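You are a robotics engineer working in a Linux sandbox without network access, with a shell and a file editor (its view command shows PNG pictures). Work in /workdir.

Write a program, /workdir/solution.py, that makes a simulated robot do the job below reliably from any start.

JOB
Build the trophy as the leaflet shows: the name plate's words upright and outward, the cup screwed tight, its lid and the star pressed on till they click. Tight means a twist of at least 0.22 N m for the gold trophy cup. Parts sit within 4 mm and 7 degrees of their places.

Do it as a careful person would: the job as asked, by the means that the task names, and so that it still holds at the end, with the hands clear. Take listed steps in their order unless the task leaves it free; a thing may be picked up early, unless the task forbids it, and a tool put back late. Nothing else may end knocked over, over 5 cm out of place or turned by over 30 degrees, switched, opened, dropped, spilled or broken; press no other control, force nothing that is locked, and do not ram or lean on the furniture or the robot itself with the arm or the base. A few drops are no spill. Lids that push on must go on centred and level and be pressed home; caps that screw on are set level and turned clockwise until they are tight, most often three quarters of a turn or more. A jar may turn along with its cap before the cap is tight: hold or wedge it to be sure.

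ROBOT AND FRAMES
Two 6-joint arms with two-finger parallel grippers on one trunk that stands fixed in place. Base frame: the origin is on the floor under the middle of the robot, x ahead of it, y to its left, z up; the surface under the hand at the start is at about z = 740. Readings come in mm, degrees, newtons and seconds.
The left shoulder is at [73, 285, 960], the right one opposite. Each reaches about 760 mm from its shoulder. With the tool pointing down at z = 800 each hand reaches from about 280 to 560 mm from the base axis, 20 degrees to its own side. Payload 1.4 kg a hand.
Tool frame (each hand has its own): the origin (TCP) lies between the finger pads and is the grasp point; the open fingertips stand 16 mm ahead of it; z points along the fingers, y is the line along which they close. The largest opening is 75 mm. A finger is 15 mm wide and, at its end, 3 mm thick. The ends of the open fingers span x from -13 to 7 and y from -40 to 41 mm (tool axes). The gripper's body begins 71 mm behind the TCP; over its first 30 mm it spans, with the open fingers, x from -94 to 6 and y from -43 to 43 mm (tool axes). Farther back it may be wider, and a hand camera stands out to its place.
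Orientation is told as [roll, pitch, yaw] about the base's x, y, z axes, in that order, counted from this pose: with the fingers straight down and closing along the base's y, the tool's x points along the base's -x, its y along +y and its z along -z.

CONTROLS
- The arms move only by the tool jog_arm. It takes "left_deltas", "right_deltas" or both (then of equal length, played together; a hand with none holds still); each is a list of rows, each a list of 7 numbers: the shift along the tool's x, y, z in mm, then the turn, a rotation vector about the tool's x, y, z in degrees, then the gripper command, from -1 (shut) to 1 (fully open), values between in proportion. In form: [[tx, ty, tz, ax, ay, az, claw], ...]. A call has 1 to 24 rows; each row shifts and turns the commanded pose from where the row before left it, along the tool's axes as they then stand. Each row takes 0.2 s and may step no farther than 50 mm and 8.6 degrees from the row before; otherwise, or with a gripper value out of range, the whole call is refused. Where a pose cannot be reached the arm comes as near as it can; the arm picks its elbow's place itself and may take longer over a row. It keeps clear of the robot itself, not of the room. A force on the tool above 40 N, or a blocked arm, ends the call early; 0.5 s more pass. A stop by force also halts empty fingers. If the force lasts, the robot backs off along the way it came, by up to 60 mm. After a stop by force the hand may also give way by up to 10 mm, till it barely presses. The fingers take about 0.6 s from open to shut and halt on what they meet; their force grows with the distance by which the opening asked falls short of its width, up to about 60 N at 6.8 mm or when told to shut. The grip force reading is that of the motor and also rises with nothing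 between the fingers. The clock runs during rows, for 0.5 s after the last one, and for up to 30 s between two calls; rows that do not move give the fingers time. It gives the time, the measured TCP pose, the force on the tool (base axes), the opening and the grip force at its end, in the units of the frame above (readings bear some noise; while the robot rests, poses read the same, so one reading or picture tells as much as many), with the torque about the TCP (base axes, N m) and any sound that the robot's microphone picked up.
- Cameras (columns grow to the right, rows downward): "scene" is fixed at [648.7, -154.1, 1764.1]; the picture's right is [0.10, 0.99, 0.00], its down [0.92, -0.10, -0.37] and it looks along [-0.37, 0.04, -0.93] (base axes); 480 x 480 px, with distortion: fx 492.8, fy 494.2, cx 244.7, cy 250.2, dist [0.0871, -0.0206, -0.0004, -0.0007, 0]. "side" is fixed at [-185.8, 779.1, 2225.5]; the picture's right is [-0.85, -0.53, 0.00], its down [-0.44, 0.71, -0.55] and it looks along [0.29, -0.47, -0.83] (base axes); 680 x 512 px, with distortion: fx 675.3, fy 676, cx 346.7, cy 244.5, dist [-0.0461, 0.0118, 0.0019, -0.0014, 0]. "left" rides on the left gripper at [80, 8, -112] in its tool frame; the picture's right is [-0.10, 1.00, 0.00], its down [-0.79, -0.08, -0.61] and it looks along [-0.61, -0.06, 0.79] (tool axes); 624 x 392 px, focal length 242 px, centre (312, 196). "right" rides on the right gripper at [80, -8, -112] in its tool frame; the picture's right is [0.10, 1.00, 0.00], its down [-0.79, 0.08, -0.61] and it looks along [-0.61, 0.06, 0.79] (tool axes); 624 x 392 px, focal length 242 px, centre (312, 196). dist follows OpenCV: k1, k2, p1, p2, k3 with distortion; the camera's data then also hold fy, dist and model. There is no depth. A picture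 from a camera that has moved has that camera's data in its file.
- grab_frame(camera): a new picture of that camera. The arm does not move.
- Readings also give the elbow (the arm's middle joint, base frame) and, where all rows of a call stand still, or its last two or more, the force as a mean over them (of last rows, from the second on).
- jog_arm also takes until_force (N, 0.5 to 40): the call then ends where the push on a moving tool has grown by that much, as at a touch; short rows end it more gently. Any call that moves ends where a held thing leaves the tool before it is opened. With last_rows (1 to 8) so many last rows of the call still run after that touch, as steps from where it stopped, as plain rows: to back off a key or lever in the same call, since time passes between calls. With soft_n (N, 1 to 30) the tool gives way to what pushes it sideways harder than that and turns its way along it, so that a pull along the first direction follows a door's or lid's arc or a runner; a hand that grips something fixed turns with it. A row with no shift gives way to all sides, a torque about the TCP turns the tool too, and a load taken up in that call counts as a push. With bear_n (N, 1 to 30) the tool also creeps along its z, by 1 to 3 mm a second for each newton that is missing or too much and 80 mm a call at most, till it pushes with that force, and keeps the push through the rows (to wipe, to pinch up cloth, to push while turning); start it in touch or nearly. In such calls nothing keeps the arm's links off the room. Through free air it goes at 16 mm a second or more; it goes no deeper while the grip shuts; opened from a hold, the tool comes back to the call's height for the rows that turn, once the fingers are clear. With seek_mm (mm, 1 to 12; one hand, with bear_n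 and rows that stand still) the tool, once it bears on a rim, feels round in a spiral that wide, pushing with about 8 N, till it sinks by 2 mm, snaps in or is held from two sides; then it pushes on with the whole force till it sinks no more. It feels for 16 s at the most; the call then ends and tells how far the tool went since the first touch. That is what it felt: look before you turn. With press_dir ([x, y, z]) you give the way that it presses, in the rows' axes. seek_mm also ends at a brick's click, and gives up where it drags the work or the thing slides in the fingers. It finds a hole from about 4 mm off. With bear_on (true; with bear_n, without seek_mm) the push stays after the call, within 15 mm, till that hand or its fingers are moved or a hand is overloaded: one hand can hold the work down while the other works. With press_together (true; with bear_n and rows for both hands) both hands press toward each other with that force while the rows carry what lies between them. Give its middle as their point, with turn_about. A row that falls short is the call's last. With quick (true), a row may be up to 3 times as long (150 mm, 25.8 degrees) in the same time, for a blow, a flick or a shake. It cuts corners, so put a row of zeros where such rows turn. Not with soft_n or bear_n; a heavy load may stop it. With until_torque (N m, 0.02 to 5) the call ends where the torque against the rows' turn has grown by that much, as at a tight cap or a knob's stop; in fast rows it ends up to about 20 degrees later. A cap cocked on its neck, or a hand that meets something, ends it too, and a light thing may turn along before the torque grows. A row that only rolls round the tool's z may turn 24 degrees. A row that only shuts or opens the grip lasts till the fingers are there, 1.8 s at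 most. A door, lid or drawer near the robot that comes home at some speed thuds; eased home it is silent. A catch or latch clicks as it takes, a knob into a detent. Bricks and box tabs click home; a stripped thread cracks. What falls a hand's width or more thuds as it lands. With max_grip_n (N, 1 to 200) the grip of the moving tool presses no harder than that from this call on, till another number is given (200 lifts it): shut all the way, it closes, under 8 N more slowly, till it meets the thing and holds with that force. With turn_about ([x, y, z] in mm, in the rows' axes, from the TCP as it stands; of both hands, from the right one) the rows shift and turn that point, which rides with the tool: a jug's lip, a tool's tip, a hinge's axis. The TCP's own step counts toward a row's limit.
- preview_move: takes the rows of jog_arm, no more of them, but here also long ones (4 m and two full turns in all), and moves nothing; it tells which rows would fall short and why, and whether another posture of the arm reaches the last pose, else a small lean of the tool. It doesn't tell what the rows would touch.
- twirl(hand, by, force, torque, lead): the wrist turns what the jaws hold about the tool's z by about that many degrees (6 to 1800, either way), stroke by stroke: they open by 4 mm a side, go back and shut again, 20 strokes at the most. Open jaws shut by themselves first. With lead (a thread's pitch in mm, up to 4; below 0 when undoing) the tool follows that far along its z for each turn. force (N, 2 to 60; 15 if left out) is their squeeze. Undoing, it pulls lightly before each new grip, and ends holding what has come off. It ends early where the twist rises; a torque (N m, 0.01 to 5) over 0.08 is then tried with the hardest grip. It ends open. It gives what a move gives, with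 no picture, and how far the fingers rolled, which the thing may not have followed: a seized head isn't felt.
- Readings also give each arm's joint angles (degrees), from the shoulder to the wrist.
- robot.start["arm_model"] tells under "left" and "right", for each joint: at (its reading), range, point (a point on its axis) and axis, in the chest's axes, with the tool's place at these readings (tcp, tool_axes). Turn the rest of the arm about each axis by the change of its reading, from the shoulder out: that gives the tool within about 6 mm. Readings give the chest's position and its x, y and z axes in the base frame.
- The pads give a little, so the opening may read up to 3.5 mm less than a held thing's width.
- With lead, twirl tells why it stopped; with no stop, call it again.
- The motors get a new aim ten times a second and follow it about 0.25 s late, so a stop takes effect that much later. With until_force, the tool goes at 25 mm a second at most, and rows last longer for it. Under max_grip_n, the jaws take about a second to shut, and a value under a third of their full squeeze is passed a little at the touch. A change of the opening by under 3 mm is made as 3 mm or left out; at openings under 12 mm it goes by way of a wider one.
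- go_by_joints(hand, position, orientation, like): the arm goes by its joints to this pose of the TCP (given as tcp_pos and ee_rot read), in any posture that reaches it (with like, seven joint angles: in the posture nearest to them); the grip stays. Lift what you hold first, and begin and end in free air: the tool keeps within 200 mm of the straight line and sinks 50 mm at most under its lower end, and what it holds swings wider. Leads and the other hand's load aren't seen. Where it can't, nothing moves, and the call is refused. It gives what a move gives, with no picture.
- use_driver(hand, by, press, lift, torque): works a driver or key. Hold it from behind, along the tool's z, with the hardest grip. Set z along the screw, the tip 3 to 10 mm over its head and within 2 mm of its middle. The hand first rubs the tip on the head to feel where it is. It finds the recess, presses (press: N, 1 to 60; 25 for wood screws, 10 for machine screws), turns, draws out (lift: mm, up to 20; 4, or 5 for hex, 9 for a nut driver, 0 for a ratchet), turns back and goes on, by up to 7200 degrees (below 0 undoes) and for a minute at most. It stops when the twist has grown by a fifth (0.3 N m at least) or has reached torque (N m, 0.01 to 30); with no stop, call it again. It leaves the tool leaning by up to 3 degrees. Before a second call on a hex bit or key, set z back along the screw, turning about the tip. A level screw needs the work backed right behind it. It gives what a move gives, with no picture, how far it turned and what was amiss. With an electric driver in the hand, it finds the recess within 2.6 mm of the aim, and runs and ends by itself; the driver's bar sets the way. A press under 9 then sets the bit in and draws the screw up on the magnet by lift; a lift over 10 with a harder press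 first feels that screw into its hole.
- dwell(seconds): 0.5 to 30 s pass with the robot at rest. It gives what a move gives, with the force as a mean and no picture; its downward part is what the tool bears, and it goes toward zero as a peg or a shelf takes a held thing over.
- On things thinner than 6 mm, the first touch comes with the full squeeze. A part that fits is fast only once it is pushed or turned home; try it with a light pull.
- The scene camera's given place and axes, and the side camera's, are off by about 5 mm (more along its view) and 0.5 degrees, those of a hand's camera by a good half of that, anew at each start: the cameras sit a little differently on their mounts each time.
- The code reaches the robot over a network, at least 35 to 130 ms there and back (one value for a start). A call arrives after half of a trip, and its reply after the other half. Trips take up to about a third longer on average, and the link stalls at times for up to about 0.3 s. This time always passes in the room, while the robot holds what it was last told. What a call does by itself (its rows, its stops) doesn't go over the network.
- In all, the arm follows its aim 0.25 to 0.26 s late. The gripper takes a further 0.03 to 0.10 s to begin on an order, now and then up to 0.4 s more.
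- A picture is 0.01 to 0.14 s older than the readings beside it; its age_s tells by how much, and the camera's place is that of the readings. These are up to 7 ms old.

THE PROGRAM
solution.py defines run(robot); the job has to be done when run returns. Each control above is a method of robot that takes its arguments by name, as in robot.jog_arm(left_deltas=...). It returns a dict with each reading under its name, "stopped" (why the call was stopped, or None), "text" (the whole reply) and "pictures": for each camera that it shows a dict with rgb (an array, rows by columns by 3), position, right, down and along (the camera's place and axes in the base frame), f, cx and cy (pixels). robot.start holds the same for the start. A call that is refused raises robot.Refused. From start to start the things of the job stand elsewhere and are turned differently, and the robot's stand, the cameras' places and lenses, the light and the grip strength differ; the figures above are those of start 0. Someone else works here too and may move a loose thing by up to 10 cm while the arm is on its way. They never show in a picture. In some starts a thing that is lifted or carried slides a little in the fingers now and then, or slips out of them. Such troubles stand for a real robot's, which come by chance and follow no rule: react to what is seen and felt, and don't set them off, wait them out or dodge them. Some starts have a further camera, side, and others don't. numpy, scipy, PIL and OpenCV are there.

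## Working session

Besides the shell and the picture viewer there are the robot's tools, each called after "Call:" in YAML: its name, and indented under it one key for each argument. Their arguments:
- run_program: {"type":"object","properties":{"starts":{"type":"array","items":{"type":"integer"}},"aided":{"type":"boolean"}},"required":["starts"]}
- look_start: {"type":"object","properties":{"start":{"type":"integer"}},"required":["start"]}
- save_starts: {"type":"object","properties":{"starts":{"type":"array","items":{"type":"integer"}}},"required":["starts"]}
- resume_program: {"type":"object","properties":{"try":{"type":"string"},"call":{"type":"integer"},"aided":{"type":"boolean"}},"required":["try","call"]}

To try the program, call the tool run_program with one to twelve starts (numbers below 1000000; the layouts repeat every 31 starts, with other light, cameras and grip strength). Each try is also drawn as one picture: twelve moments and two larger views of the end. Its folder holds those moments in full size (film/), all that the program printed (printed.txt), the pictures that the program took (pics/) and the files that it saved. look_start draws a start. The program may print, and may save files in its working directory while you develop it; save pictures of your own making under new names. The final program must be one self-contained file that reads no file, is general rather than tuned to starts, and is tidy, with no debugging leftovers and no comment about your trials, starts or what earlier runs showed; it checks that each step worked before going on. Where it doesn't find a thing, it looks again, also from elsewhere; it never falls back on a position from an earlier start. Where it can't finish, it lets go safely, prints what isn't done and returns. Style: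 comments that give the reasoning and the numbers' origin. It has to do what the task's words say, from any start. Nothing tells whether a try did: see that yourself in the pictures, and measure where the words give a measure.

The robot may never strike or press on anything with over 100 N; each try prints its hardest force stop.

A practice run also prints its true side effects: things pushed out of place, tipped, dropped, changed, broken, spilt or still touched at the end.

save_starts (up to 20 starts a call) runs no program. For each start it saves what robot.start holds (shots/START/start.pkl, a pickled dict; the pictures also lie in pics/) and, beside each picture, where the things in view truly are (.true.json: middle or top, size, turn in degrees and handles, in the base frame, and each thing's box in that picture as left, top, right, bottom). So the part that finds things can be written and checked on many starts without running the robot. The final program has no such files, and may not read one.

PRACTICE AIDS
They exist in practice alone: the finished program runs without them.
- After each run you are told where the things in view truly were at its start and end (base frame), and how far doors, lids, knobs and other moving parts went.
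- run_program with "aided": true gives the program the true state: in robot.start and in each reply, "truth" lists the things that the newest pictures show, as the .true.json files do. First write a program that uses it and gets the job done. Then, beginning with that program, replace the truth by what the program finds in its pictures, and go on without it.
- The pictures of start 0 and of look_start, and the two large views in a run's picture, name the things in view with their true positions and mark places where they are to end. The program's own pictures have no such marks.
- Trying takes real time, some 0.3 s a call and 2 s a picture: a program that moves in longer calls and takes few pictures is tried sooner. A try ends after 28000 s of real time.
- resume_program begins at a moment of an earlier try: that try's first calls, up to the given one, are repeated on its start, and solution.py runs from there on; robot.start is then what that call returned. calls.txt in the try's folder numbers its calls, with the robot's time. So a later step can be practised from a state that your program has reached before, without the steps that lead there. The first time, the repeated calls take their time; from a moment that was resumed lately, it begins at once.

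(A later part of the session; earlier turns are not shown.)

View /workdir/tmp/m.png

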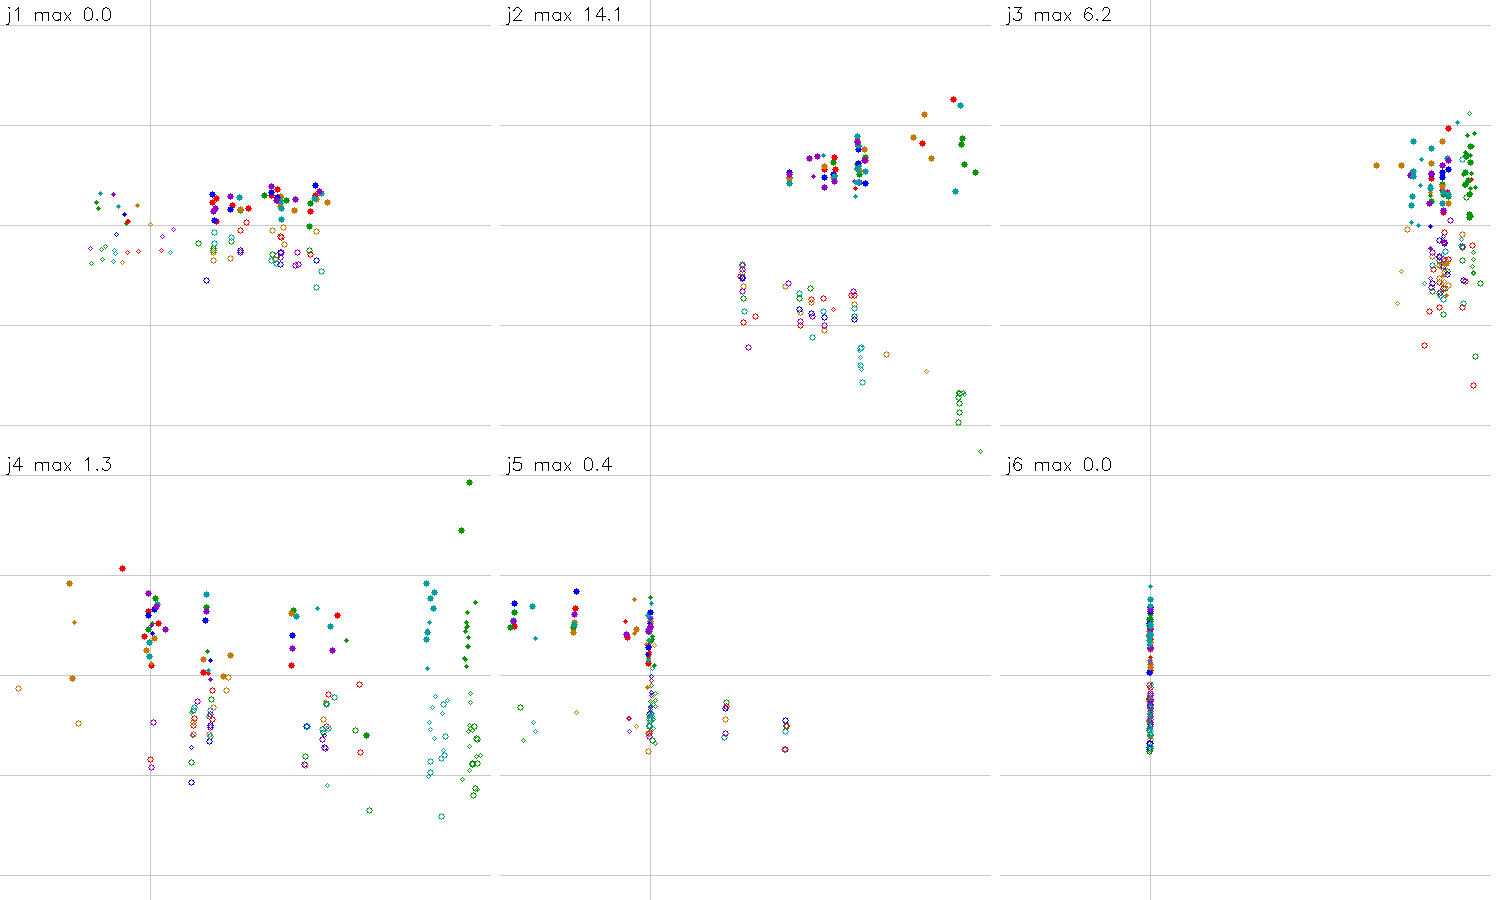

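```bash
cd /workdir; ls; wc -l src/*; cat build.py; cat devhook.py; cat x3.py
```

```text
build.py
cal1.py
cal2.py
cal3.py
cal4.py
dev.py
dev2.py
devhook.py
ex1.py
ex10.py
ex11.py
ex12.py
ex13.py
ex14.py
ex15.py
ex16.py
ex2.py
ex3.py
ex4.py
ex5.py
ex6.py
ex7.py
ex8.py
ex9.py
kin.py
kin2.py
lab.py
mont.py
pics
runs
seg0.py
shots
solution.py
src
start0
tmp
truth.py
vis0.py
x1.py
x2.py
x3.py
  143 src/a_geo.py
  161 src/b_shapes.py
   58 src/c_parts.py
  190 src/d_view.py
  215 src/e_find.py
  189 src/f_arm.py
  136 src/g_room.py
  162 src/h_bench.py
  143 src/i_hands.py
  183 src/j_job.py
 1580 total
# build.py EXPERIMENT [RUN CALL]  -> dev solution ; build.py final
import sys,glob,pickle
src=''.join(open(f).read() for f in sorted(glob.glob('/workdir/src/[a-y]_*.py')))
if sys.argv[1]=='final': src+=open('/workdir/src/z_run.py').read()
else:
    st=pickle.dumps(pickle.load(open(f'/workdir/runs/{sys.argv[2]}/log.pkl','rb'))['states'][int(sys.argv[3])]) if len(sys.argv)>2 else None
    src+=open('/workdir/devhook.py').read()+f'RESUME={st!r}\n'+open(sys.argv[1]).read()
compile(src,'solution.py','exec'); open('/workdir/solution.py','w').write(src)


import sys, pickle, time, traceback
np.set_printoptions(precision=2,suppress=True,linewidth=170)
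TN={'trophy base':'base','parts stand':'stand','white marble drum':'drum','gold column dish':'dish','blue column':'column','silver column top':'top','gold cup stem':'stem','gold trophy cup':'cup','gold cup lid':'lid','red star':'star','silver name plate':'plate'}
TT={}; LOG=[]; CALLS=[0]; B=[None]
class Spy:
    def __init__(s,robot): s.robot=robot; s.start=robot.start; s.Refused=robot.Refused; s.note(robot.start)
    def note(s,r):
        for t in r.get('truth') or []: TT[TN.get(t['name'],t['name'])]=t
    def __getattr__(s,k):
        def f(**kw):
            CALLS[0]+=1; r=getattr(s.robot,k)(**kw); s.note(r)
            if k=='grab_frame':
                b=B[0]; arm=next((a for a in b.arms if a.name==kw['camera']),None)
                LOG.append(dict(call=CALLS[0],cam=kw['camera'],g=r,r=b.link.reply,q=arm.q if arm else None,held=arm.held if arm else None,hold=arm.hold if arm else None,poses=dict(b.poses),built=list(b.built)))
            elif k!='preview_move':
                ex=[l for l in r['text'].split('\n') if l and 'joints allow a turn' not in l and not l.startswith(('left_','right_','chest','clock','stopped: None','stops'))]
                if ex: print('   call',CALLS[0],ex)
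            return r
        return f
def compare(poses):
    A=[];Bb=[];N=[]
    for k,t in TT.items():
        if k in poses:
            m=MODELS['stand' if k=='rack' else k].middle; A.append(carry(poses[k],m)[:2]); Bb.append(t['centre'][:2]); N.append((k,t))
    if len(A)<2: return
    A=np.array(A);Bb=np.array(Bb); a,b=A-A.mean(0),Bb-Bb.mean(0); th=np.degrees(np.arctan2((a[:,0]*b[:,1]-a[:,1]*b[:,0]).sum(),(a*b).sum())); e=a@turn(Z,th)[:2,:2].T-b
    print('  frame',A.mean(0)-Bb.mean(0),round(th,2),'scale',round(100*(norm(a)/norm(b)-1),2),'missing',set(KIT)-set(poses)-{'rack'},' '.join(f"{k}:{norm(x):.1f}"+(f"/{wrap(heading(poses[k][:3,0])+th-t['yaw']):.0f}" if k in SYMMETRY else '') for (k,t),x in zip(N,e)))
def state(b):
    return dict(poses=dict(b.poses),built=list(b.built),maps=(b.room.walls,b.room.boards,b.room.table),arms=[{k:v for k,v in a.__dict__.items() if k not in('link','rig')}|dict(errors=a.rig.errors,mount=a.rig.mount) for a in b.arms],TT=dict(TT),call=CALLS[0])
def restore(b,st):
    b.built=list(st['built']); b.room.walls,b.room.boards,b.room.table=st['maps']; TT.update(st['TT']); CALLS[0]=st['call']
    for a,d in zip(b.arms,st['arms']):
        d=dict(d); a.rig.errors=d.pop('errors'); a.rig.mount=d.pop('mount'); a.__dict__.update(d)
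    for n,p in st['poses'].items(): b.note(n,p)
STATES={}
MOVES=[]
_follow=Arm.follow
def _traced(a,path,free=True,rest=1):
    q0,b0=a.q,a.bias.copy()
    try: _follow(a,path,free,rest)
    finally: MOVES.append(dict(call=CALLS[0],arm=a.name,q0=q0,path=np.array(path),free=free,bias=b0,cmd=a.command.copy(),trim=a.trim.copy(),q=a.q,motors=a.motors,err=place(a.pose)-place(a.rig.tool(np.array(path[-1]))),F=a.force,held=a.held,who=traceback.extract_stack()[-2].name))
Arm.follow=_traced
_print=print; DBG=open('dbg.txt','w')
def print(*a,**k):
    _print(f'[{CALLS[0]}]',*a,file=DBG,flush=True)
    if not str(a[0]).startswith((' ','--')): _print(*a,**k)
def mark(tag): STATES[CALLS[0]]=pickle.loads(pickle.dumps(state(B[0]))); print(f'-- {tag} call {CALLS[0]} clock {B[0].link.reply["clock"]} cpu {time.process_time():.0f}')
def run(robot):
    spy=Spy(robot); b=B[0]=(Job if 'Job' in globals() else Bench)(spy)
    try:
        if RESUME: restore(b,pickle.loads(RESUME))
        experiment(b)
    except Exception: print(' '+traceback.format_exc()); print('>'.join(f.name for f in traceback.extract_tb(sys.exc_info()[2])[1:]),repr(sys.exc_info()[1]))
    finally:
        pickle.dump(dict(log=LOG,moves=MOVES,states=STATES,end=state(b)),open('log.pkl','wb'))
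def tr(b,*names):
    b.link.robot.grab_frame(camera='scene')
    print('  truth',' | '.join(f"{n} {TT[n]['centre']} y{TT[n]['yaw']:.0f} t{TT[n].get('tilt')}" for n in names if n in TT))
def experiment(b):
    if not RESUME: b.survey(); mark('survey')
    b.turn_base_for_plate(); mark('base')
    b.insert_plate(); mark('plate')
    for n in ('drum','dish','column','top','stem'):
        b.thread(n); mark(n)
```

```bash
cd /workdir; cat src/a_geo.py src/f_arm.py
```

```text
import copy
import itertools
from collections import namedtuple
from functools import cached_property

import cv2
import numpy as np
from scipy.optimize import linear_sum_assignment
from scipy.spatial.transform import Rotation

# ---------------------------------------------------------------------------------------------
# Geometry. Poses are 4 x 4 matrices; lengths are in mm, angles in degrees.
# ---------------------------------------------------------------------------------------------

TABLE = 740.0                                   # height of the work top, from the job sheet
X, Y, Z = np.eye(3)
DOWN = np.diag([-1.0, 1.0, -1.0, 1.0])          # the tool's axes at roll = pitch = yaw = 0
norm = np.linalg.norm


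def shift(*offset):
    """A translation, given as three numbers or as a vector; an array of vectors gives an array of poses."""
    offset = np.asarray(offset[0] if len(offset) == 1 else offset, float)
    T = np.tile(np.eye(4), (*offset.shape[:-1], 1, 1))
    T[..., :3, 3] = offset
    return T


def turn(axis, degrees):
    """A rotation about a unit axis; an array of angles gives an array of poses."""
    a = np.radians(degrees)[..., None, None]
    K = np.zeros((4, 4))
    K[:3, :3] = np.cross(np.eye(3), axis)
    return np.eye(4) + np.sin(a) * K + (1 - np.cos(a)) * (K @ K)


def twist(vector):
    """The rotation with this rotation vector."""
    T = np.eye(4)
    T[:3, :3] = Rotation.from_rotvec(vector, degrees=True).as_matrix()
    return T


def rotvec(T):
    return Rotation.from_matrix(T[..., :3, :3]).as_rotvec(degrees=True)


def inverse(T):
    return np.linalg.inv(T)


def place(T):
    return T[..., :3, 3]


def carry(T, points):
    return np.asarray(points, float) @ T[:3, :3].T + place(T)


def about(point, T):
    """The rotation T, made about the given point."""
    return shift(point) @ T @ shift(-np.asarray(point))


def at(point, T):
    """The orientation of T, put at the given point."""
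    T = T.copy()
    T[:3, 3] = point
    return T


def between(A, B, part):
    """The pose that part of the way from A to B."""
    return at(place(A) + part * (place(B) - place(A)), twist(part * rotvec(B @ inverse(A))) @ A)


def heading(vector):
    return np.degrees(np.arctan2(vector[1], vector[0]))


def angle(u, v):
    return np.degrees(np.arctan2(norm(np.cross(u, v)), np.dot(u, v)))


def aligning(u, v):
    """The least rotation that brings direction u onto direction v."""
    axis = np.cross(u, v)
    return twist(axis / max(norm(axis), 1e-12) * angle(u, v))


def wrap(degrees, period=360):
    return (degrees + period / 2) % period - period / 2


# ---------------------------------------------------------------------------------------------
# The arms' kinematics in closed form. Link lengths and joint ranges are those of
# robot.start["arm_model"], less its third joint, which is locked; the elbow is kept 8 degrees
# short of straight. side is 1 (left) or -1.
# ---------------------------------------------------------------------------------------------

RANGES = np.array([[-148, 173], [-88, 118], [22, 175], [-88, 88], [2, 178], [-118, 118]], float)
UPPER_ARM, FOREARM, WRIST_DROP = 264.0, np.array([245.0, 0, 60]), 74.0
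WRIST_TO_TCP = np.array([-44.0, 0, -166.3])


def shoulder(side):
    return np.array([60.0, 300.0 * side, 960.0])


def chain(side, q):
    """Tool pose, joint places and joint axes for joint angles q (any leading shape)."""
    q = np.moveaxis(np.asarray(q, float), -1, 0)
    links = [(shoulder(side), -side * Z, q[0]), (20 * X, Y, q[1]), (UPPER_ARM * Z, Y, q[2] - 90),
             (FOREARM, Y, q[3] - 90), (-WRIST_DROP * Z, side * X, q[4] - 90), (0 * Z, side * Z, q[5])]
    T, places, axes = np.eye(4), [], []
    for offset, axis, degrees in links:
        T = T @ shift(offset) @ turn(axis, degrees)
        places.append(place(T))
        axes.append(T[..., :3, :3] @ axis)
    return T @ shift(WRIST_TO_TCP) @ DOWN, np.stack(places, -2), np.stack(axes, -2)


def solve_joints(side, T):
    """Elbow-up joint angles for tool poses T (any leading shape); NaN where it is too far."""
    flange = T @ DOWN @ shift(-WRIST_TO_TCP)
    x, y, z = np.moveaxis(place(flange) - shoulder(side), -1, 0)
    azimuth = np.degrees(np.arctan2(y, x))
    M = turn(Z, -azimuth) @ flange
    pitch = np.arctan2(M[..., 0, 2], M[..., 2, 2])
    swing = np.degrees(np.arcsin(np.clip(-M[..., 1, 2], -1, 1)))
    roll = np.degrees(np.arctan2(M[..., 1, 0], M[..., 1, 1]))
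    out, up = np.hypot(x, y) - 20 + WRIST_DROP * np.sin(pitch), z + WRIST_DROP * np.cos(pitch)
    span, a, b = np.hypot(out, up), UPPER_ARM, norm(FOREARM)
    with np.errstate(invalid='ignore'):
        lean = np.degrees(np.arctan2(out, up) - np.arccos((a * a + span ** 2 - b * b) / (2 * a * span)))
        bend = np.degrees(np.arccos((span ** 2 - a * a - b * b) / (2 * a * b))) + heading(FOREARM[::2])
    return np.stack([-side * azimuth, lean, bend, np.degrees(pitch) - lean - bend + 180,
                     90 + side * swing, side * roll], -1)


def leeway(q):
    """Degrees left to the nearest joint limit; very negative where there is no solution."""
    return np.nan_to_num(np.minimum(q - RANGES[:, 0], RANGES[:, 1] - q).min(-1), nan=-999)


# ---------------------------------------------------------------------------------------------
# Moving one arm. Its joints are soft and stick, so moves are worked out joint by joint.
# ---------------------------------------------------------------------------------------------

class Trouble(Exception):
    """A step did not go as it should."""


class Link:
    """The robot and its newest readings."""

    def __init__(self, robot):
        self.robot, self.reply = robot, robot.start

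    def call(self, control, **arguments):
        self.reply = getattr(self.robot, control)(**arguments)
        return self.reply


class Arm:
    # Measured per joint: the angle by which it stops short of its aim, the play of its gear
    # to either side, and its stiffness in N m per degree.
    DRAG = np.array([0.33, 0.72, 0.6, 0.66, 0.48, 0.42])
    PLAY = np.array([0.13, 0.02, 0, 0, 0.09, 0.05])
    STIFFNESS = np.array([1.4, 1.4, 1.4, 0.175, 0.175, 0.175])
    SCATTER = 0.15                              # degrees by which a joint's stop varies

    def __init__(self, link, name):
        self.link, self.name, self.side = link, name, 1 if name == 'left' else -1
        self.rig, self.table_hue = Rig(self.side), None
        self.held, self.hold = None, None       # the thing in the fingers and its pose in the tool frame
        self.claw, self.heard = 1.0, ''
        self.push = np.zeros(3)                 # force that the tool is to exert, in N
        self.bias, self.play, self.trim = np.zeros((3, 6))
        self.command = self.motors

    def read(self, key):
        return np.array(self.link.reply[f'{self.name}_{key}'], float)

    @property
    def motors(self):
        rotation = Rotation.from_euler('xyz', self.read('ee_rot'), degrees=True).as_rotvec(degrees=True)
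        return solve_joints(self.side, shift(self.read('tcp_pos')) @ twist(rotation) @ DOWN)

    @property
    def q(self):
        return self.motors + self.play

    @property
    def pose(self):
        return self.rig.tool(self.q)

    @property
    def opening(self):
        return float(self.read('opening'))

    @property
    def force(self):
        return np.array(self.link.reply.get(f'{self.name}_mean force', self.read('contact_force')), float)

    def resync(self):
        """Rows count from the commanded pose, which can't be read: this sets it to the present one."""
        self.command, self.trim, self.push = self.motors, np.zeros(6), np.zeros(3)
        try:
            self.link.call('go_by_joints', hand=self.name, position=self.read('tcp_pos').tolist(),
                           orientation=self.read('ee_rot').tolist(), like=self.read('joint angles').tolist())
        except self.link.robot.Refused:
            pass

    def rows(self, commands):
        """The jog rows that lead through these joint commands, within a row's 50 mm and 8.6 degrees."""
        rows = []
        for a, b in zip([self.command, *commands], commands):
            step = inverse(chain(self.side, a)[0]) @ chain(self.side, b)[0]
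            poses = chain(self.side, np.linspace(a, b, int(max(norm(place(step)) / 42, norm(rotvec(step)) / 7.5)) + 2))[0]
            steps = inverse(poses[:-1]) @ poses[1:]
            rows += np.c_[place(steps), rotvec(steps), np.full(len(steps), self.claw)].tolist()
        return rows

    def send(self, commands, rest=1, **options):
        rows = self.rows(commands) + [[0, 0, 0, 0, 0, 0, self.claw]] * rest
        self.command = commands[-1] if len(commands) else self.command
        for first in range(0, len(rows), 24):
            before = self.motors
            reply = self.link.call('jog_arm', **{f'{self.name}_deltas': rows[first:first + 24]}, **options)
            self.play = np.clip(self.play - (self.motors - before), -self.PLAY, self.PLAY)
            self.heard += str(reply.get('heard') or '')
            short = [key for key in reply if key.startswith(self.name) and 'out of reach' in key]
            if reply['stopped'] or short:
                self.resync()
                raise Trouble(f'the {self.name} arm stopped: {reply["stopped"] or short[0]}')

    def jacobian(self, point):
        """Shift of the point (mm) and turn of the tool (degrees) for a degree of each joint."""
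        _, places, axes = chain(self.side, self.q + self.rig.errors[:6])
        return np.c_[np.radians(np.cross(axes, point - self.rig.errors[6:9] - places)), axes].T

    def follow(self, path, free=True, rest=1):
        """Leads the joints through these angles, each aimed past its goal by its drag.

        In free air, what is left of the error goes into the bias for the next moves.
        """
        start = last = self.q
        aim, way, commands = self.command - self.trim, np.zeros(6), []
        # A force is made by aiming each joint off by its share of the torque, so the tool stays put.
        self.trim = np.degrees(self.jacobian(place(self.pose))[:3].T) / 1000 @ self.push / self.STIFFNESS
        for q in path:
            moves = abs(q - last) > 0.1
            way, last = np.where(moves, np.sign(q - last), way), np.where(moves, q, last)
            aim = np.where(moves, q + self.bias + (self.DRAG + self.PLAY) * way, aim)
            commands.append(aim + self.trim)
        self.send(commands, rest)
        if free:
            error = (last - self.q) * (way != 0) * (abs(self.q - start) > 0.2)
            self.bias += error - 0.75 * np.clip(error, -0.25, 0.25)

    def swing(self, corners, pace):
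        """Goes through the joint angles in corners, starting and ending gently; pace in mm a row."""
        corners = np.vstack([self.q, corners])
        tools = chain(self.side, corners)[0]
        lengths = np.maximum(norm(np.diff(place(tools), axis=0), axis=1), 5 * abs(np.diff(corners, axis=0)).max(1))
        along = np.r_[0, np.cumsum(lengths + 1e-3)]
        stations = along[-1] * (1 - np.cos(np.linspace(0, np.pi, int(1.5 * along[-1] / pace) + 3)[1:])) / 2
        self.follow(np.array([np.interp(stations, along, column) for column in corners.T]).T)

    def line(self, goal, pace=15, free=True):
        """Moves the tool straight to the goal pose."""
        start = self.pose
        count = int(max(norm(place(goal) - place(start)), 4 * norm(rotvec(goal @ inverse(start)))) / pace) + 1
        path = self.rig.joints(np.array([between(start, goal, k / count) for k in range(1, count + 1)]))
        if leeway(path).min() < -1:
            raise Trouble(f'the {self.name} arm cannot reach that far')
        self.follow(path, free)

    def nudge(self, goal, point=None, pace=3, free=True, weights=(1, 1, 1, 0.6, 0.6, 0.3)):
        """A small move that brings a point of the tool frame where the goal pose puts it.

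        Each joint that moves adds its scatter, so the set of joints is taken that promises the
        least error; weights count it in mm and degrees. Tells whether any move was worth making.
        """
        pose, point = self.pose, np.zeros(3) if point is None else point
        wanted = np.r_[carry(goal, point) - carry(pose, point), rotvec(goal @ inverse(pose))] * weights
        J = self.jacobian(carry(pose, point)) * np.array(weights)[:, None]
        options = []
        for used in itertools.product((0, 1), repeat=6):
            step = np.linalg.lstsq(J * used, wanted, rcond=None)[0]
            if (abs(step) > 0.11).sum() == sum(used) and leeway(self.q + step) > min(0, leeway(self.q)) - 0.5:
                options.append((norm(J @ step - wanted) ** 2 + norm(J * used * self.SCATTER) ** 2, step))
        step = min(options, key=lambda option: option[0])[1]
        if abs(step).max() < 0.1:
            return False
        self.follow(np.linspace(self.q, self.q + step, int(norm(wanted[:3]) / pace) + 2)[1:], free)
        return True

    def settle(self, goal, point=None, tries=3, **options):
        """Gets as near to the goal pose as the joints' friction allows."""
        if norm(place(goal) - place(self.pose)) > 12 or norm(rotvec(goal @ inverse(self.pose))) > 4:
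            self.line(goal)
        for _ in range(tries):
            if not self.nudge(goal, point, **options):
                break

    def press(self, newtons):
        """Bears down with that force, where the tool is."""
        self.push = -newtons * Z
        self.follow([self.q], free=False, rest=3)

    def open(self, width):
        self.claw = float(np.clip(width / 37.5 - 1, -1, 1))
        self.held = self.hold = None
        self.send([], 2)

    def shut(self, newtons):
        self.claw = -1.0
        self.send([], 3, max_grip_n=newtons)
        return self.opening

    def look(self):
        """A picture from the hand's camera, posed in the base frame, with the hand's own cover marked."""
        view = View(self.link.robot.grab_frame(camera=self.name)['pictures'][self.name], self.table_hue)
        view.reading, view.pose = self.q, self.rig.camera(self.q)
        return self.covered(view)

    def covered(self, view):
        view.cover = (fingers(self.opening, 1) + PALM).moved(view.pose @ inverse(self.rig.mount))
        view.paint(view.cover, view.labels, colour=UNSEEN)
        return view
```

```bash
cd /workdir; cat src/b_shapes.py src/c_parts.py src/d_view.py
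```

```text
# ---------------------------------------------------------------------------------------------
# Shapes. Each piece tells what lies inside it, which edges it offers to an eye (points,
# tangents, weights) and which point sets make up its outline.
# ---------------------------------------------------------------------------------------------

GREEN, GREY, GOLD, RED, BLUE = range(5)         # colour classes; GOLD takes in wood, GREY black and white
SKIN = 0.15                                     # an edge must not be hidden by its own surface


def circle(radius, z, count):
    a = np.linspace(0, 2 * np.pi, count, endpoint=False)
    return np.c_[radius * np.cos(a), radius * np.sin(a), np.full(count, z)]


def segment(a, b, step, weight):
    count = int(norm(b - a) / step + 0.5)
    u = (np.arange(count)[:, None] + 0.5) / max(count, 1)
    return np.c_[a + u * (b - a), np.tile(np.r_[b - a, weight], (count, 1))]


class Lathe:
    """A turned piece: outer and bore are (radius, z) profiles, rings its crisp circular edges.

    Polished flanks mirror the table, so that their outline is faint; flank is its weight.
    """

    def __init__(self, colour, outer, bore=(), rings=(), flank=1.0):
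        self.colour, self.rings, self.flank = colour, rings, flank
        self.outer, self.bore = np.array(outer, float), np.array(bore, float).reshape(-1, 2)
        self.patches = [np.vstack([circle(*a, 20), circle(*b, 20)]) for a, b in zip(outer, outer[1:])]

    def inside(self, P):
        r, z = np.hypot(P[..., 0], P[..., 1]), P[..., 2]
        solid = r < np.interp(z, self.outer[:, 1], self.outer[:, 0]) - SKIN
        if len(self.bore):
            solid &= r > np.interp(z, self.bore[:, 1], self.bore[:, 0], -1, -1) + SKIN
        return solid & (z > self.outer[0, 1] + SKIN) & (z < self.outer[-1, 1] - SKIN)

    def edges(self, eye, step):
        found = []
        for radius, z in self.rings:
            P = circle(radius, z, int(max(10, 2 * np.pi * radius / step)))
            found.append(np.c_[P, -P[:, 1], P[:, 0], 0 * P[:, 0], np.ones(len(P))])
        # The outline of the flanks: ring points where the surface turns away from the eye.
        reach, bearing = max(norm(eye[:2]), 1e-6), heading(eye)
        slopes = np.arctan2(*np.diff(self.outer, axis=0).T)

        def grazing(radius, z, slope):
            cosine = (radius + np.tan(slope) * (eye[2] - z)) / reach
            return np.degrees(np.arccos(np.clip(cosine, -1, 1)))

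        for a, b, slope in zip(self.outer, self.outer[1:], slopes):
            half = grazing(*a, slope)
            for sign in (-1, 1) if 0 < half < 180 else ():
                ends = carry(turn(Z, bearing + sign * half), [[a[0], 0, a[1]], [b[0], 0, b[1]]])
                found.append(segment(*ends, step, self.flank))
        for (radius, z), below, above in zip(self.outer, np.r_[np.pi / 2, slopes], np.r_[slopes, -np.pi / 2]):
            if below > above and (radius, z) not in self.rings:
                P = circle(radius, z, int(max(10, 2 * np.pi * radius / step)))
                off = abs(wrap(heading(P.T) - bearing))
                P = P[(off > grazing(radius, z, below)) & (off < grazing(radius, z, above))]
                found.append(np.c_[P, -P[:, 1], P[:, 0], 0 * P[:, 0], np.full(len(P), self.flank)])
        return np.vstack(found)


class Prism:
    """A polygon drawn out from z = low to z = high."""

    def __init__(self, colour, polygon, low, high, weight=1.0):
        self.colour, self.weight, self.low, self.high = colour, weight, low, high
        self.polygon = np.array(polygon, float)
        self.sides = list(zip(self.polygon, np.roll(self.polygon, -1, 0)))
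        middle = self.polygon.mean(0)
        self.patches = [np.array([[*p, z] for p in (a, b, middle) for z in (low, high)]) for a, b in self.sides]

    def inside(self, P):
        middle = self.polygon.mean(0)
        x, y = (P[..., k] + SKIN * np.sign(P[..., k] - middle[k]) for k in (0, 1))
        solid = np.zeros(x.shape, bool)
        for a, b in self.sides:
            if a[1] != b[1]:
                solid ^= ((a[1] > y) != (b[1] > y)) & (x < a[0] + (y - a[1]) * (b[0] - a[0]) / (b[1] - a[1]))
        return solid & (P[..., 2] > self.low + SKIN) & (P[..., 2] < self.high - SKIN)

    def edges(self, eye, step):
        lines = [(np.r_[a, z], np.r_[b, z]) for a, b in self.sides for z in (self.low, self.high)]
        lines += [(np.r_[a, self.low], np.r_[a, self.high]) for a in self.polygon]
        return np.vstack([segment(a, b, step, self.weight) for a, b in lines])


def box(colour, xs, ys, zs, weight=1.0):
    return Prism(colour, [(xs[i], ys[j]) for i, j in ((0, 0), (1, 0), (1, 1), (0, 1))], *zs, weight)


class Finger:
    """A finger that lies on the +y side of its pad's plane; rows are (z, least x, most x, thickness)."""

    colour = GREY

    def __init__(self, rows, grown=0.0):
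        self.rows = np.array(rows, float) + grown * np.array([0, -1, 1, 1])
        self.rows[-1, 0] += grown
        corners = [[(x, y, z) for x in (x0, x1) for y in (0, thick)] for z, x0, x1, thick in self.rows]
        self.corners = np.array(corners)
        self.patches = [np.vstack(pair) for pair in zip(self.corners, self.corners[1:])]

    def inside(self, P):
        x0, x1, thick = (np.interp(P[..., 2], self.rows[:, 0], self.rows[:, k], np.nan, np.nan) for k in (1, 2, 3))
        return (P[..., 0] > x0 + SKIN) & (P[..., 0] < x1 - SKIN) & (P[..., 1] > SKIN) & (P[..., 1] < thick - SKIN)

    def edges(self, eye, step):
        """The outline that the hand's own camera sees: the pad's far edge, the back's near edge, the tip."""
        line = np.vstack([self.corners[:, 0], self.corners[::-1, 3]])
        return np.vstack([segment(a, b, step, 1.0) for a, b in zip(line, line[1:])])


class Model:
    """Pieces, each with its pose in the model's frame."""

    # Distances along a line of sight at which it is tested for cover: fine near the edge itself.
    SIGHT = np.r_[np.arange(0.6, 6, 0.6), np.arange(6, 30, 1.5), np.arange(30, 200, 3)]

    def __init__(self, *pieces):
        self.pieces = [p if isinstance(p, tuple) else (p, np.eye(4)) for p in pieces]

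    def __add__(self, other):
        return Model(*self.pieces, *other.pieces)

    def moved(self, T):
        return Model(*[(piece, T @ P) for piece, P in self.pieces])

    @cached_property
    def points(self):
        return np.vstack([carry(T, np.vstack(piece.patches)) for piece, T in self.pieces])

    @cached_property
    def middle(self):
        return (self.points.min(0) + self.points.max(0)) / 2

    def hides(self, points, eye):
        ways = (eye - points) / norm(eye - points, axis=1, keepdims=True)
        hidden = np.zeros(len(points), bool)
        for piece, T in self.pieces:
            corners = np.vstack(piece.patches)
            samples = carry(inverse(T), points)[:, None] + (ways @ T[:3, :3])[:, None] * self.SIGHT[:, None]
            near = ((samples > corners.min(0) - 1) & (samples < corners.max(0) + 1)).all(2)
            hidden[np.nonzero(near)[0][piece.inside(samples[near])]] = True
        return hidden

    def edges(self, eye, step):
        """Rows of point, tangent and weight for the edges that the eye sees."""
        found = []
        for piece, T in self.pieces:
            E = piece.edges(carry(inverse(T), eye), step)
            found.append(np.c_[carry(T, E[:, :3]), E[:, 3:6] @ T[:3, :3].T, E[:, 6]])
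        E = np.vstack(found)
        E = E[E[:, 6] > 0]
        E[:, 3:6] /= norm(E[:, 3:6], axis=1, keepdims=True)
        return E[~self.hides(E[:, :3], eye)]


# ---------------------------------------------------------------------------------------------
# The kit and the gripper, as measured in close-up pictures. A part's origin is the middle of
# its underside, with z up as it stands in the finished trophy.
# ---------------------------------------------------------------------------------------------

BORE = 3.15                                     # radius of the holes that go over the 6 mm rod
ROD_TIP = 169.0                                 # above the table
PLATE_IN_STAND = shift(-25, 0, 4)
STAR_MIDDLE = 30.0                              # above the peg's end


def through(height):
    return [(BORE, 0), (BORE, height)]


def star_outline(tip, notch):
    return [carry(turn(Z, 36 * k), [0, notch if k % 2 else tip, 0])[:2] for k in range(10)]


MODELS = {
    'base': Model(box(GREY, (-44.7, 44.7), (-44.7, 44.7), (1.5, 30)),
                  Lathe(GREY, [(3, 30), (3, ROD_TIP)], flank=0.5),
                  box(GOLD, (-35.5, 35.5), (-50, -45), (3, 5), 0.4),
                  box(GOLD, (-35.5, -28), (-50, -45), (5, 25), 0.4),
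                  box(GOLD, (28, 35.5), (-50, -45), (5, 25), 0.4)),
    'plate': Model(box(GREY, (-31, 31), (-1, 1), (0, 38))),
    'stand': Model(box(GOLD, (-75, 75), (-20, 20), (0, 14)), box(GREY, (49, 55), (-3, 3), (14, 14.2))),
    'drum': Model(Lathe(GREY, [(27.85, 0), (27.85, 18)], through(18), [(27.85, 18), (BORE, 18)])),
    'dish': Model(Lathe(GOLD, [(26, 0), (26.8, 2), (26.8, 6), (24.6, 12)], through(2.3) + [(21.8, 2.31), (21.8, 12)],
                        [(24.6, 12), (21.8, 12), (21.8, 2.31), (BORE, 2.3)], 0.3)),
    'column': Model(Lathe(BLUE, [(19.55, 0), (19.55, 70)], [(16.8, 0), (16.8, 70)], [(19.55, 70), (16.8, 70)])),
    'top': Model(Lathe(GREY, [(16.5, 0), (16.5, 6), (23.85, 6.01), (23.85, 13.5), (18, 16)], through(16),
                       [(23.85, 13.5), (BORE, 16)], 0.5)),
    'stem': Model(Lathe(GOLD, [(16, 0), (16, 3.7), (9, 9), (9, 24), (12, 28)], through(28),
                        [(16, 3.7), (12, 28), (BORE, 28)], 0.5)),
    'cup': Model(Lathe(GOLD, [(14.2, 0), (14.2, 2.5), (7, 8), (7, 14), (19.7, 22), (24, 30), (26.5, 42), (27.6, 58)],
                       [(19.5, 32.5), (24.1, 58)], [(14.2, 2.5), (27.6, 58), (24.1, 58), (19.5, 32.5)], 0.3)),
    'lid': Model(Lathe(GOLD, [(23, 0), (23, 6), (28, 6.01), (28, 8.8), (7.9, 18.5), (7.9, 30)], [(3.2, 20), (3.2, 30)],
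                       [(28, 8.8), (7.9, 18.5), (7.9, 30), (3.2, 30)], 0.5)),
    'star': Model((Prism(RED, star_outline(19, 9.3), -3, 3), shift(0, 0, STAR_MIDDLE) @ turn(X, 90)),
                  Lathe(GOLD, [(2.5, 0), (2.5, 8), (7, 8.01), (7, 11), (3.4, 11.01), (3.4, 21)], (),
                        [(7, 8.01), (7, 11)], 0.7)),
}
MODELS['rack'] = MODELS['stand'] + MODELS['plate'].moved(PLATE_IN_STAND)
# Lying down, the star rests on its collar and its top point, which tips it by 5.5 degrees.
STAR_LYING = shift(0, STAR_MIDDLE, 7.9) @ turn(X, 95.5)

FINGER = [(-55.7, -51.9, 10.6, 21.4), (-13.6, -25.9, 8.4, 6.5), (3.9, -14.5, 7.8, 3.9), (15.6, -3.4, 7.7, 1.6)]
PALM = Model(box(GREY, (-94, 13), (-62, 62), (-100, -55), 0))
MOUNTS = {1: shift(80, 7.85, -111.1) @ twist([-28.43, -31.37, 91.75]),      # hand cameras in the tool frame
          -1: shift(80, -7.85, -112.2) @ twist([-30.56, -27.71, 81.08])}


def fingers(opening, grown=0.0):
    finger, pad = Finger(FINGER, grown), shift(0, opening / 2 - grown / 2, 0)
    return Model((finger, pad), (finger, np.diag([1.0, -1, 1, 1]) @ pad))


# ---------------------------------------------------------------------------------------------
# Pictures: colour classes, and the fit of a model's edges.
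# ---------------------------------------------------------------------------------------------

UNSEEN = 5                                      # class of the pixels that the hand itself covers


def camera_pose(picture):
    axes = np.c_[picture['right'], picture['down'], picture['along']]
    return shift(picture['position']) @ twist(Rotation.from_matrix(axes).as_rotvec(degrees=True))


class View:
    """A picture without distortion, and the pose that its camera is taken to have."""

    def __init__(self, picture, table_hue=None):
        self.f, self.centre = picture['f'], np.array([picture['cx'], picture['cy']]) - 0.5
        self.pose, self.cover, self.reading = camera_pose(picture), Model(), None
        rgb = picture['rgb']
        if 'dist' in picture:
            ideal = np.array([[self.f, 0, self.centre[0]], [0, self.f, self.centre[1]], [0, 0, 1]])
            lens = ideal.copy()
            lens[1, 1] = picture['fy']
            rgb = cv2.undistort(rgb, lens, np.array(picture['dist']), None, ideal)
        self.rgb, self.size = rgb.astype(np.float32), np.array(rgb.shape[1::-1])
        # Log ratios of the channels are the same in light and shade. Counted from the table's own
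        # ratios, they don't depend on a camera's colour cast either.
        log = np.log(cv2.GaussianBlur(self.rgb, (0, 0), 0.7) + 8)
        hue = log[..., 1:2] - log[..., ::2]
        if table_hue is None:
            table_hue = np.median(hue[(hue[..., 0] > 0) & (hue.sum(2) > 0.27) & (log.mean(2) > 4)], axis=0)
        self.table_hue = table_hue
        over_red, over_blue = np.moveaxis(hue - table_hue, 2, 0)
        self.labels = np.select(
            [(abs(over_red) < 0.075) & (abs(over_blue) < 0.13) & (log.mean(2) > 3.6),
             (over_red < -0.65) & (over_blue < -0.5 * over_red - 0.3),
             (over_blue < -0.5) & (over_red > 0.1),
             over_blue - 0.7 * over_red > 0.26],
            [GREEN, RED, BLUE, GOLD], GREY).astype(np.uint8)
        # Edges are looked for in brightness and, with more weight, in hue: shadows have none.
        log = np.log(self.rgb + 20)
        self.tones = np.dstack([log.mean(2), 2 * (log[..., 1] - log[..., 0]), 1.2 * (log[..., 1] - log[..., 2])])

    def posed(self, pose):
        """The same picture, in a frame in which its camera has that pose."""
        view = copy.copy(self)
        view.pose, view.cover = pose, self.cover.moved(pose @ inverse(self.pose))
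        return view

    def pixels(self, points):
        P = carry(inverse(self.pose), points)
        return P[..., :2] / np.maximum(P[..., 2:], 1e-3) * self.f + self.centre

    def shows(self, pixels, border=3):
        return ((pixels > border) & (pixels < self.size - 1 - border)).all(-1)

    def rays(self, pixels):
        flat = (np.asarray(pixels) - self.centre) / self.f
        ways = np.concatenate([flat, np.ones_like(flat[..., :1])], -1) @ self.pose[:3, :3].T
        return ways / norm(ways, axis=-1, keepdims=True)

    def on_level(self, pixels, z):
        ways = self.rays(pixels)
        return place(self.pose) + ways * (z - self.pose[2, 3]) / np.minimum(ways[..., 2:], -1e-3)

    def paint(self, model, canvas, corner=(0, 0), colour=None):
        """Draws the model's pieces, the farthest first, in their colour classes."""
        patches = [(piece.colour, carry(T, P)) for piece, T in model.pieces for P in piece.patches]
        for own, P in sorted(patches, key=lambda patch: -norm(patch[1].mean(0) - place(self.pose))):
            outline = cv2.convexHull(np.clip((self.pixels(P) - corner) * 8, -3e4, 3e4).astype(np.int32))
            cv2.fillConvexPoly(canvas, outline, int(own if colour is None else colour), shift=3)
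        return canvas

    def blobs(self, colours):
        """Middle (pixels), area and long axis of each patch of these colour classes."""
        mask = cv2.morphologyEx(np.isin(self.labels, colours).astype(np.uint8), cv2.MORPH_OPEN, np.ones((3, 3)))
        found = []
        for outline in cv2.findContours(mask, cv2.RETR_CCOMP, cv2.CHAIN_APPROX_NONE)[0]:
            m = cv2.moments(outline)
            if m['m00'] > 15 and cv2.contourArea(outline, oriented=True) < 0:
                slope = 0.5 * np.arctan2(2 * m['mu11'], m['mu20'] - m['mu02'])
                found.append((np.array([m['m10'], m['m01']]) / m['m00'], m['m00'] + len(outline) / 2,
                              np.array([np.cos(slope), np.sin(slope)])))
        return found

    def likeness(self, model):
        """0 to 1: the overlap of the model's colours with the picture's, close around the model."""
        uv = self.pixels(model.points)
        low, high = np.maximum(uv.min(0) - 6, 0).astype(int), np.minimum(uv.max(0) + 7, self.size).astype(int)
        if (high - low < 8).any():
            return 0.0
        seen = self.labels[low[1]:high[1], low[0]:high[0]]
        drawn = self.paint(model, np.zeros(seen.shape, np.uint8), low)
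        near = (cv2.dilate(drawn, np.ones((9, 9))) > 0) & (seen != UNSEEN)
        pairs = [(drawn > 0, seen > 0)] + [(drawn == c, seen == c) for c in {p.colour for p, _ in model.pieces}]
        if (near & (drawn > 0)).sum() < 40:
            return 0.0
        return np.mean([((a & b & near).sum() + 5) / (((a | b) & near).sum() + 5) for a, b in pairs])

    def contour(self, model, T, cover):
        """The edges of the model at pose T that show in this picture, about 2.5 pixels apart."""
        eye = carry(inverse(T), place(self.pose))
        E = model.edges(eye, 2.5 * norm(eye - model.middle) / self.f)
        E = E[self.shows(self.pixels(carry(T, E[:, :3])))]
        return E[~cover.hides(carry(T, E[:, :3]), place(self.pose))]

    def normals(self, E, T):
        points = carry(T, E[:, :3])
        uv = self.pixels(points)
        along = self.pixels(points + 0.2 * E[:, 3:6] @ T[:3, :3].T) - uv
        return points, uv, along[:, ::-1] * [-1, 1] / (norm(along, axis=1, keepdims=True) + 1e-9)

    def profiles(self, image, uv, normals, steps):
        """The image across each edge point, as a mean over three pixels along the edge."""
        grid = uv[:, None] + normals[:, None] * steps[:, None]
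        along = normals[:, None, ::-1] * [-1, 1]
        return np.mean([cv2.remap(image, (grid + k * along).astype(np.float32), None, cv2.INTER_CUBIC,
                                  borderMode=cv2.BORDER_REPLICATE) for k in (-1, 0, 1)], axis=0)

    def nearest_edges(self, uv, normals, reach):
        """Offset of the likeliest edge along each normal, and its strength from 0 to 1."""
        steps = np.arange(-reach - 2, reach + 2.01, 0.5)
        slope, plain = (norm(P[:, 2:] - P[:, :-2], axis=2) for P in
                        (self.profiles(image, uv, normals, steps) for image in (self.tones, self.rgb)))
        steps, rows = steps[1:-1], np.arange(len(uv))
        peak = (slope[:, 2:-2] >= slope[:, 1:-3]) & (slope[:, 2:-2] > slope[:, 3:-1])
        merit = peak * np.minimum(slope, 0.2 + 0.2 * slope)[:, 2:-2] * np.exp(-(steps[2:-2] / reach) ** 2)
        k = merit.argmax(1) + 2
        strength = np.clip((slope[rows, k] - 0.03) / 0.1, 0, 1) * peak[rows, k - 2]
        # The logarithm shifts an edge to its dark side, so its exact place is taken from plain values.
        k += np.argmax([plain[rows, k + d] for d in (-1, 0, 1)], axis=0) - 1
        a, b, c = (plain[rows, k + d] for d in (-1, 0, 1))
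        return steps[k] + np.clip(0.25 * (a - c) / np.minimum(a - 2 * b + c, -1e-6), -0.25, 0.25), strength

    def best_shift(self, uv, normals, weights, reach):
        """The shift in whole pixels that lays the most edge points on edges of their own direction."""
        low = np.floor(uv.min(0)) - reach - 3
        size = (np.ceil(uv.max(0)) + reach + 4 - low).astype(int)
        tones = cv2.warpAffine(self.tones, np.c_[np.eye(2), -low], tuple(size), borderMode=cv2.BORDER_REPLICATE)
        gy, gx = np.gradient(cv2.GaussianBlur(tones, (0, 0), 0.8), axis=(0, 1))
        xx, xy, yy = (gx * gx).sum(2), (gx * gy).sum(2), (gy * gy).sum(2)
        shifts = np.mgrid[-reach:reach + 1, -reach:reach + 1].reshape(2, -1).T
        u, v = np.moveaxis(np.round(uv - low).astype(int) + shifts[:, None], 2, 0)
        nx, ny = normals.T
        across = np.maximum(nx * nx * xx[v, u] + 2 * nx * ny * xy[v, u] + ny * ny * yy[v, u], 0)
        response = np.sqrt(across) - np.sqrt(np.maximum(xx[v, u] + yy[v, u] - across, 0))
        merit = np.tanh(np.maximum(response, 0) / 0.08) @ weights
        return shifts[np.argmax(merit * (1 - 0.15 * (norm(shifts, axis=1) / reach) ** 2))]

    def fit(self, model, guess, spread, reach=0, cover=None):
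        """Fits the model's edges to the picture's.

        spread: how far the guess may be off, as three shifts of the model's middle and three
        turns about it. reach: pixels to search for the whole model first. Returns a Fit.
        """
        cover = self.cover if cover is None else self.cover + cover
        prior = np.diag(1 / np.square(np.asarray(spread, float)))
        pivot, T, state = carry(guess, model.middle), guess, np.zeros(6)
        for band in ([0] if reach else []) + [4, 3, 2, 2, 1.5, 1.5]:
            if band in (0, 4, 2):
                E = self.contour(model, T, cover)
                if len(E) < 12:
                    return Fit(guess, 0.0, np.zeros((6, 6)))
            points, uv, normals = self.normals(E, T)
            if band:
                offsets, strength = self.nearest_edges(uv, normals, band)
            else:
                offsets, strength = normals @ self.best_shift(uv, normals, E[:, 6], reach), 1.0
            P = carry(inverse(self.pose), points)
            slope = np.c_[normals, -(normals * P[:, :2]).sum(1) / P[:, 2]] * self.f / P[:, 2:] @ self.pose[:3, :3].T
            J = np.c_[slope, np.radians(np.cross(points - pivot - state[:3], slope))]
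            step = np.zeros(6)
            for _ in range(4):
                # Neighbouring points share their errors, so each counts as if it were off by a pixel.
                weights = E[:, 6] * strength / (1 + ((offsets - J @ step) / (band / 3 or 99)) ** 2)
                information = J.T @ (J * weights[:, None])
                step = np.linalg.solve(information + prior, J.T @ (weights * offsets) - prior @ state)
            state += step
            T = shift(state[:3]) @ about(pivot, twist(state[3:])) @ guess
        support = np.average(strength * np.exp(-((offsets - J @ step) / 0.9) ** 2), weights=E[:, 6])
        return Fit(T, support, information)


class Fit:
    """A fitted pose, the share of edges that bear it out, and the fit's information matrix."""

    def __init__(self, pose, support, information):
        self.pose, self.support, self.information = pose, support, information
```

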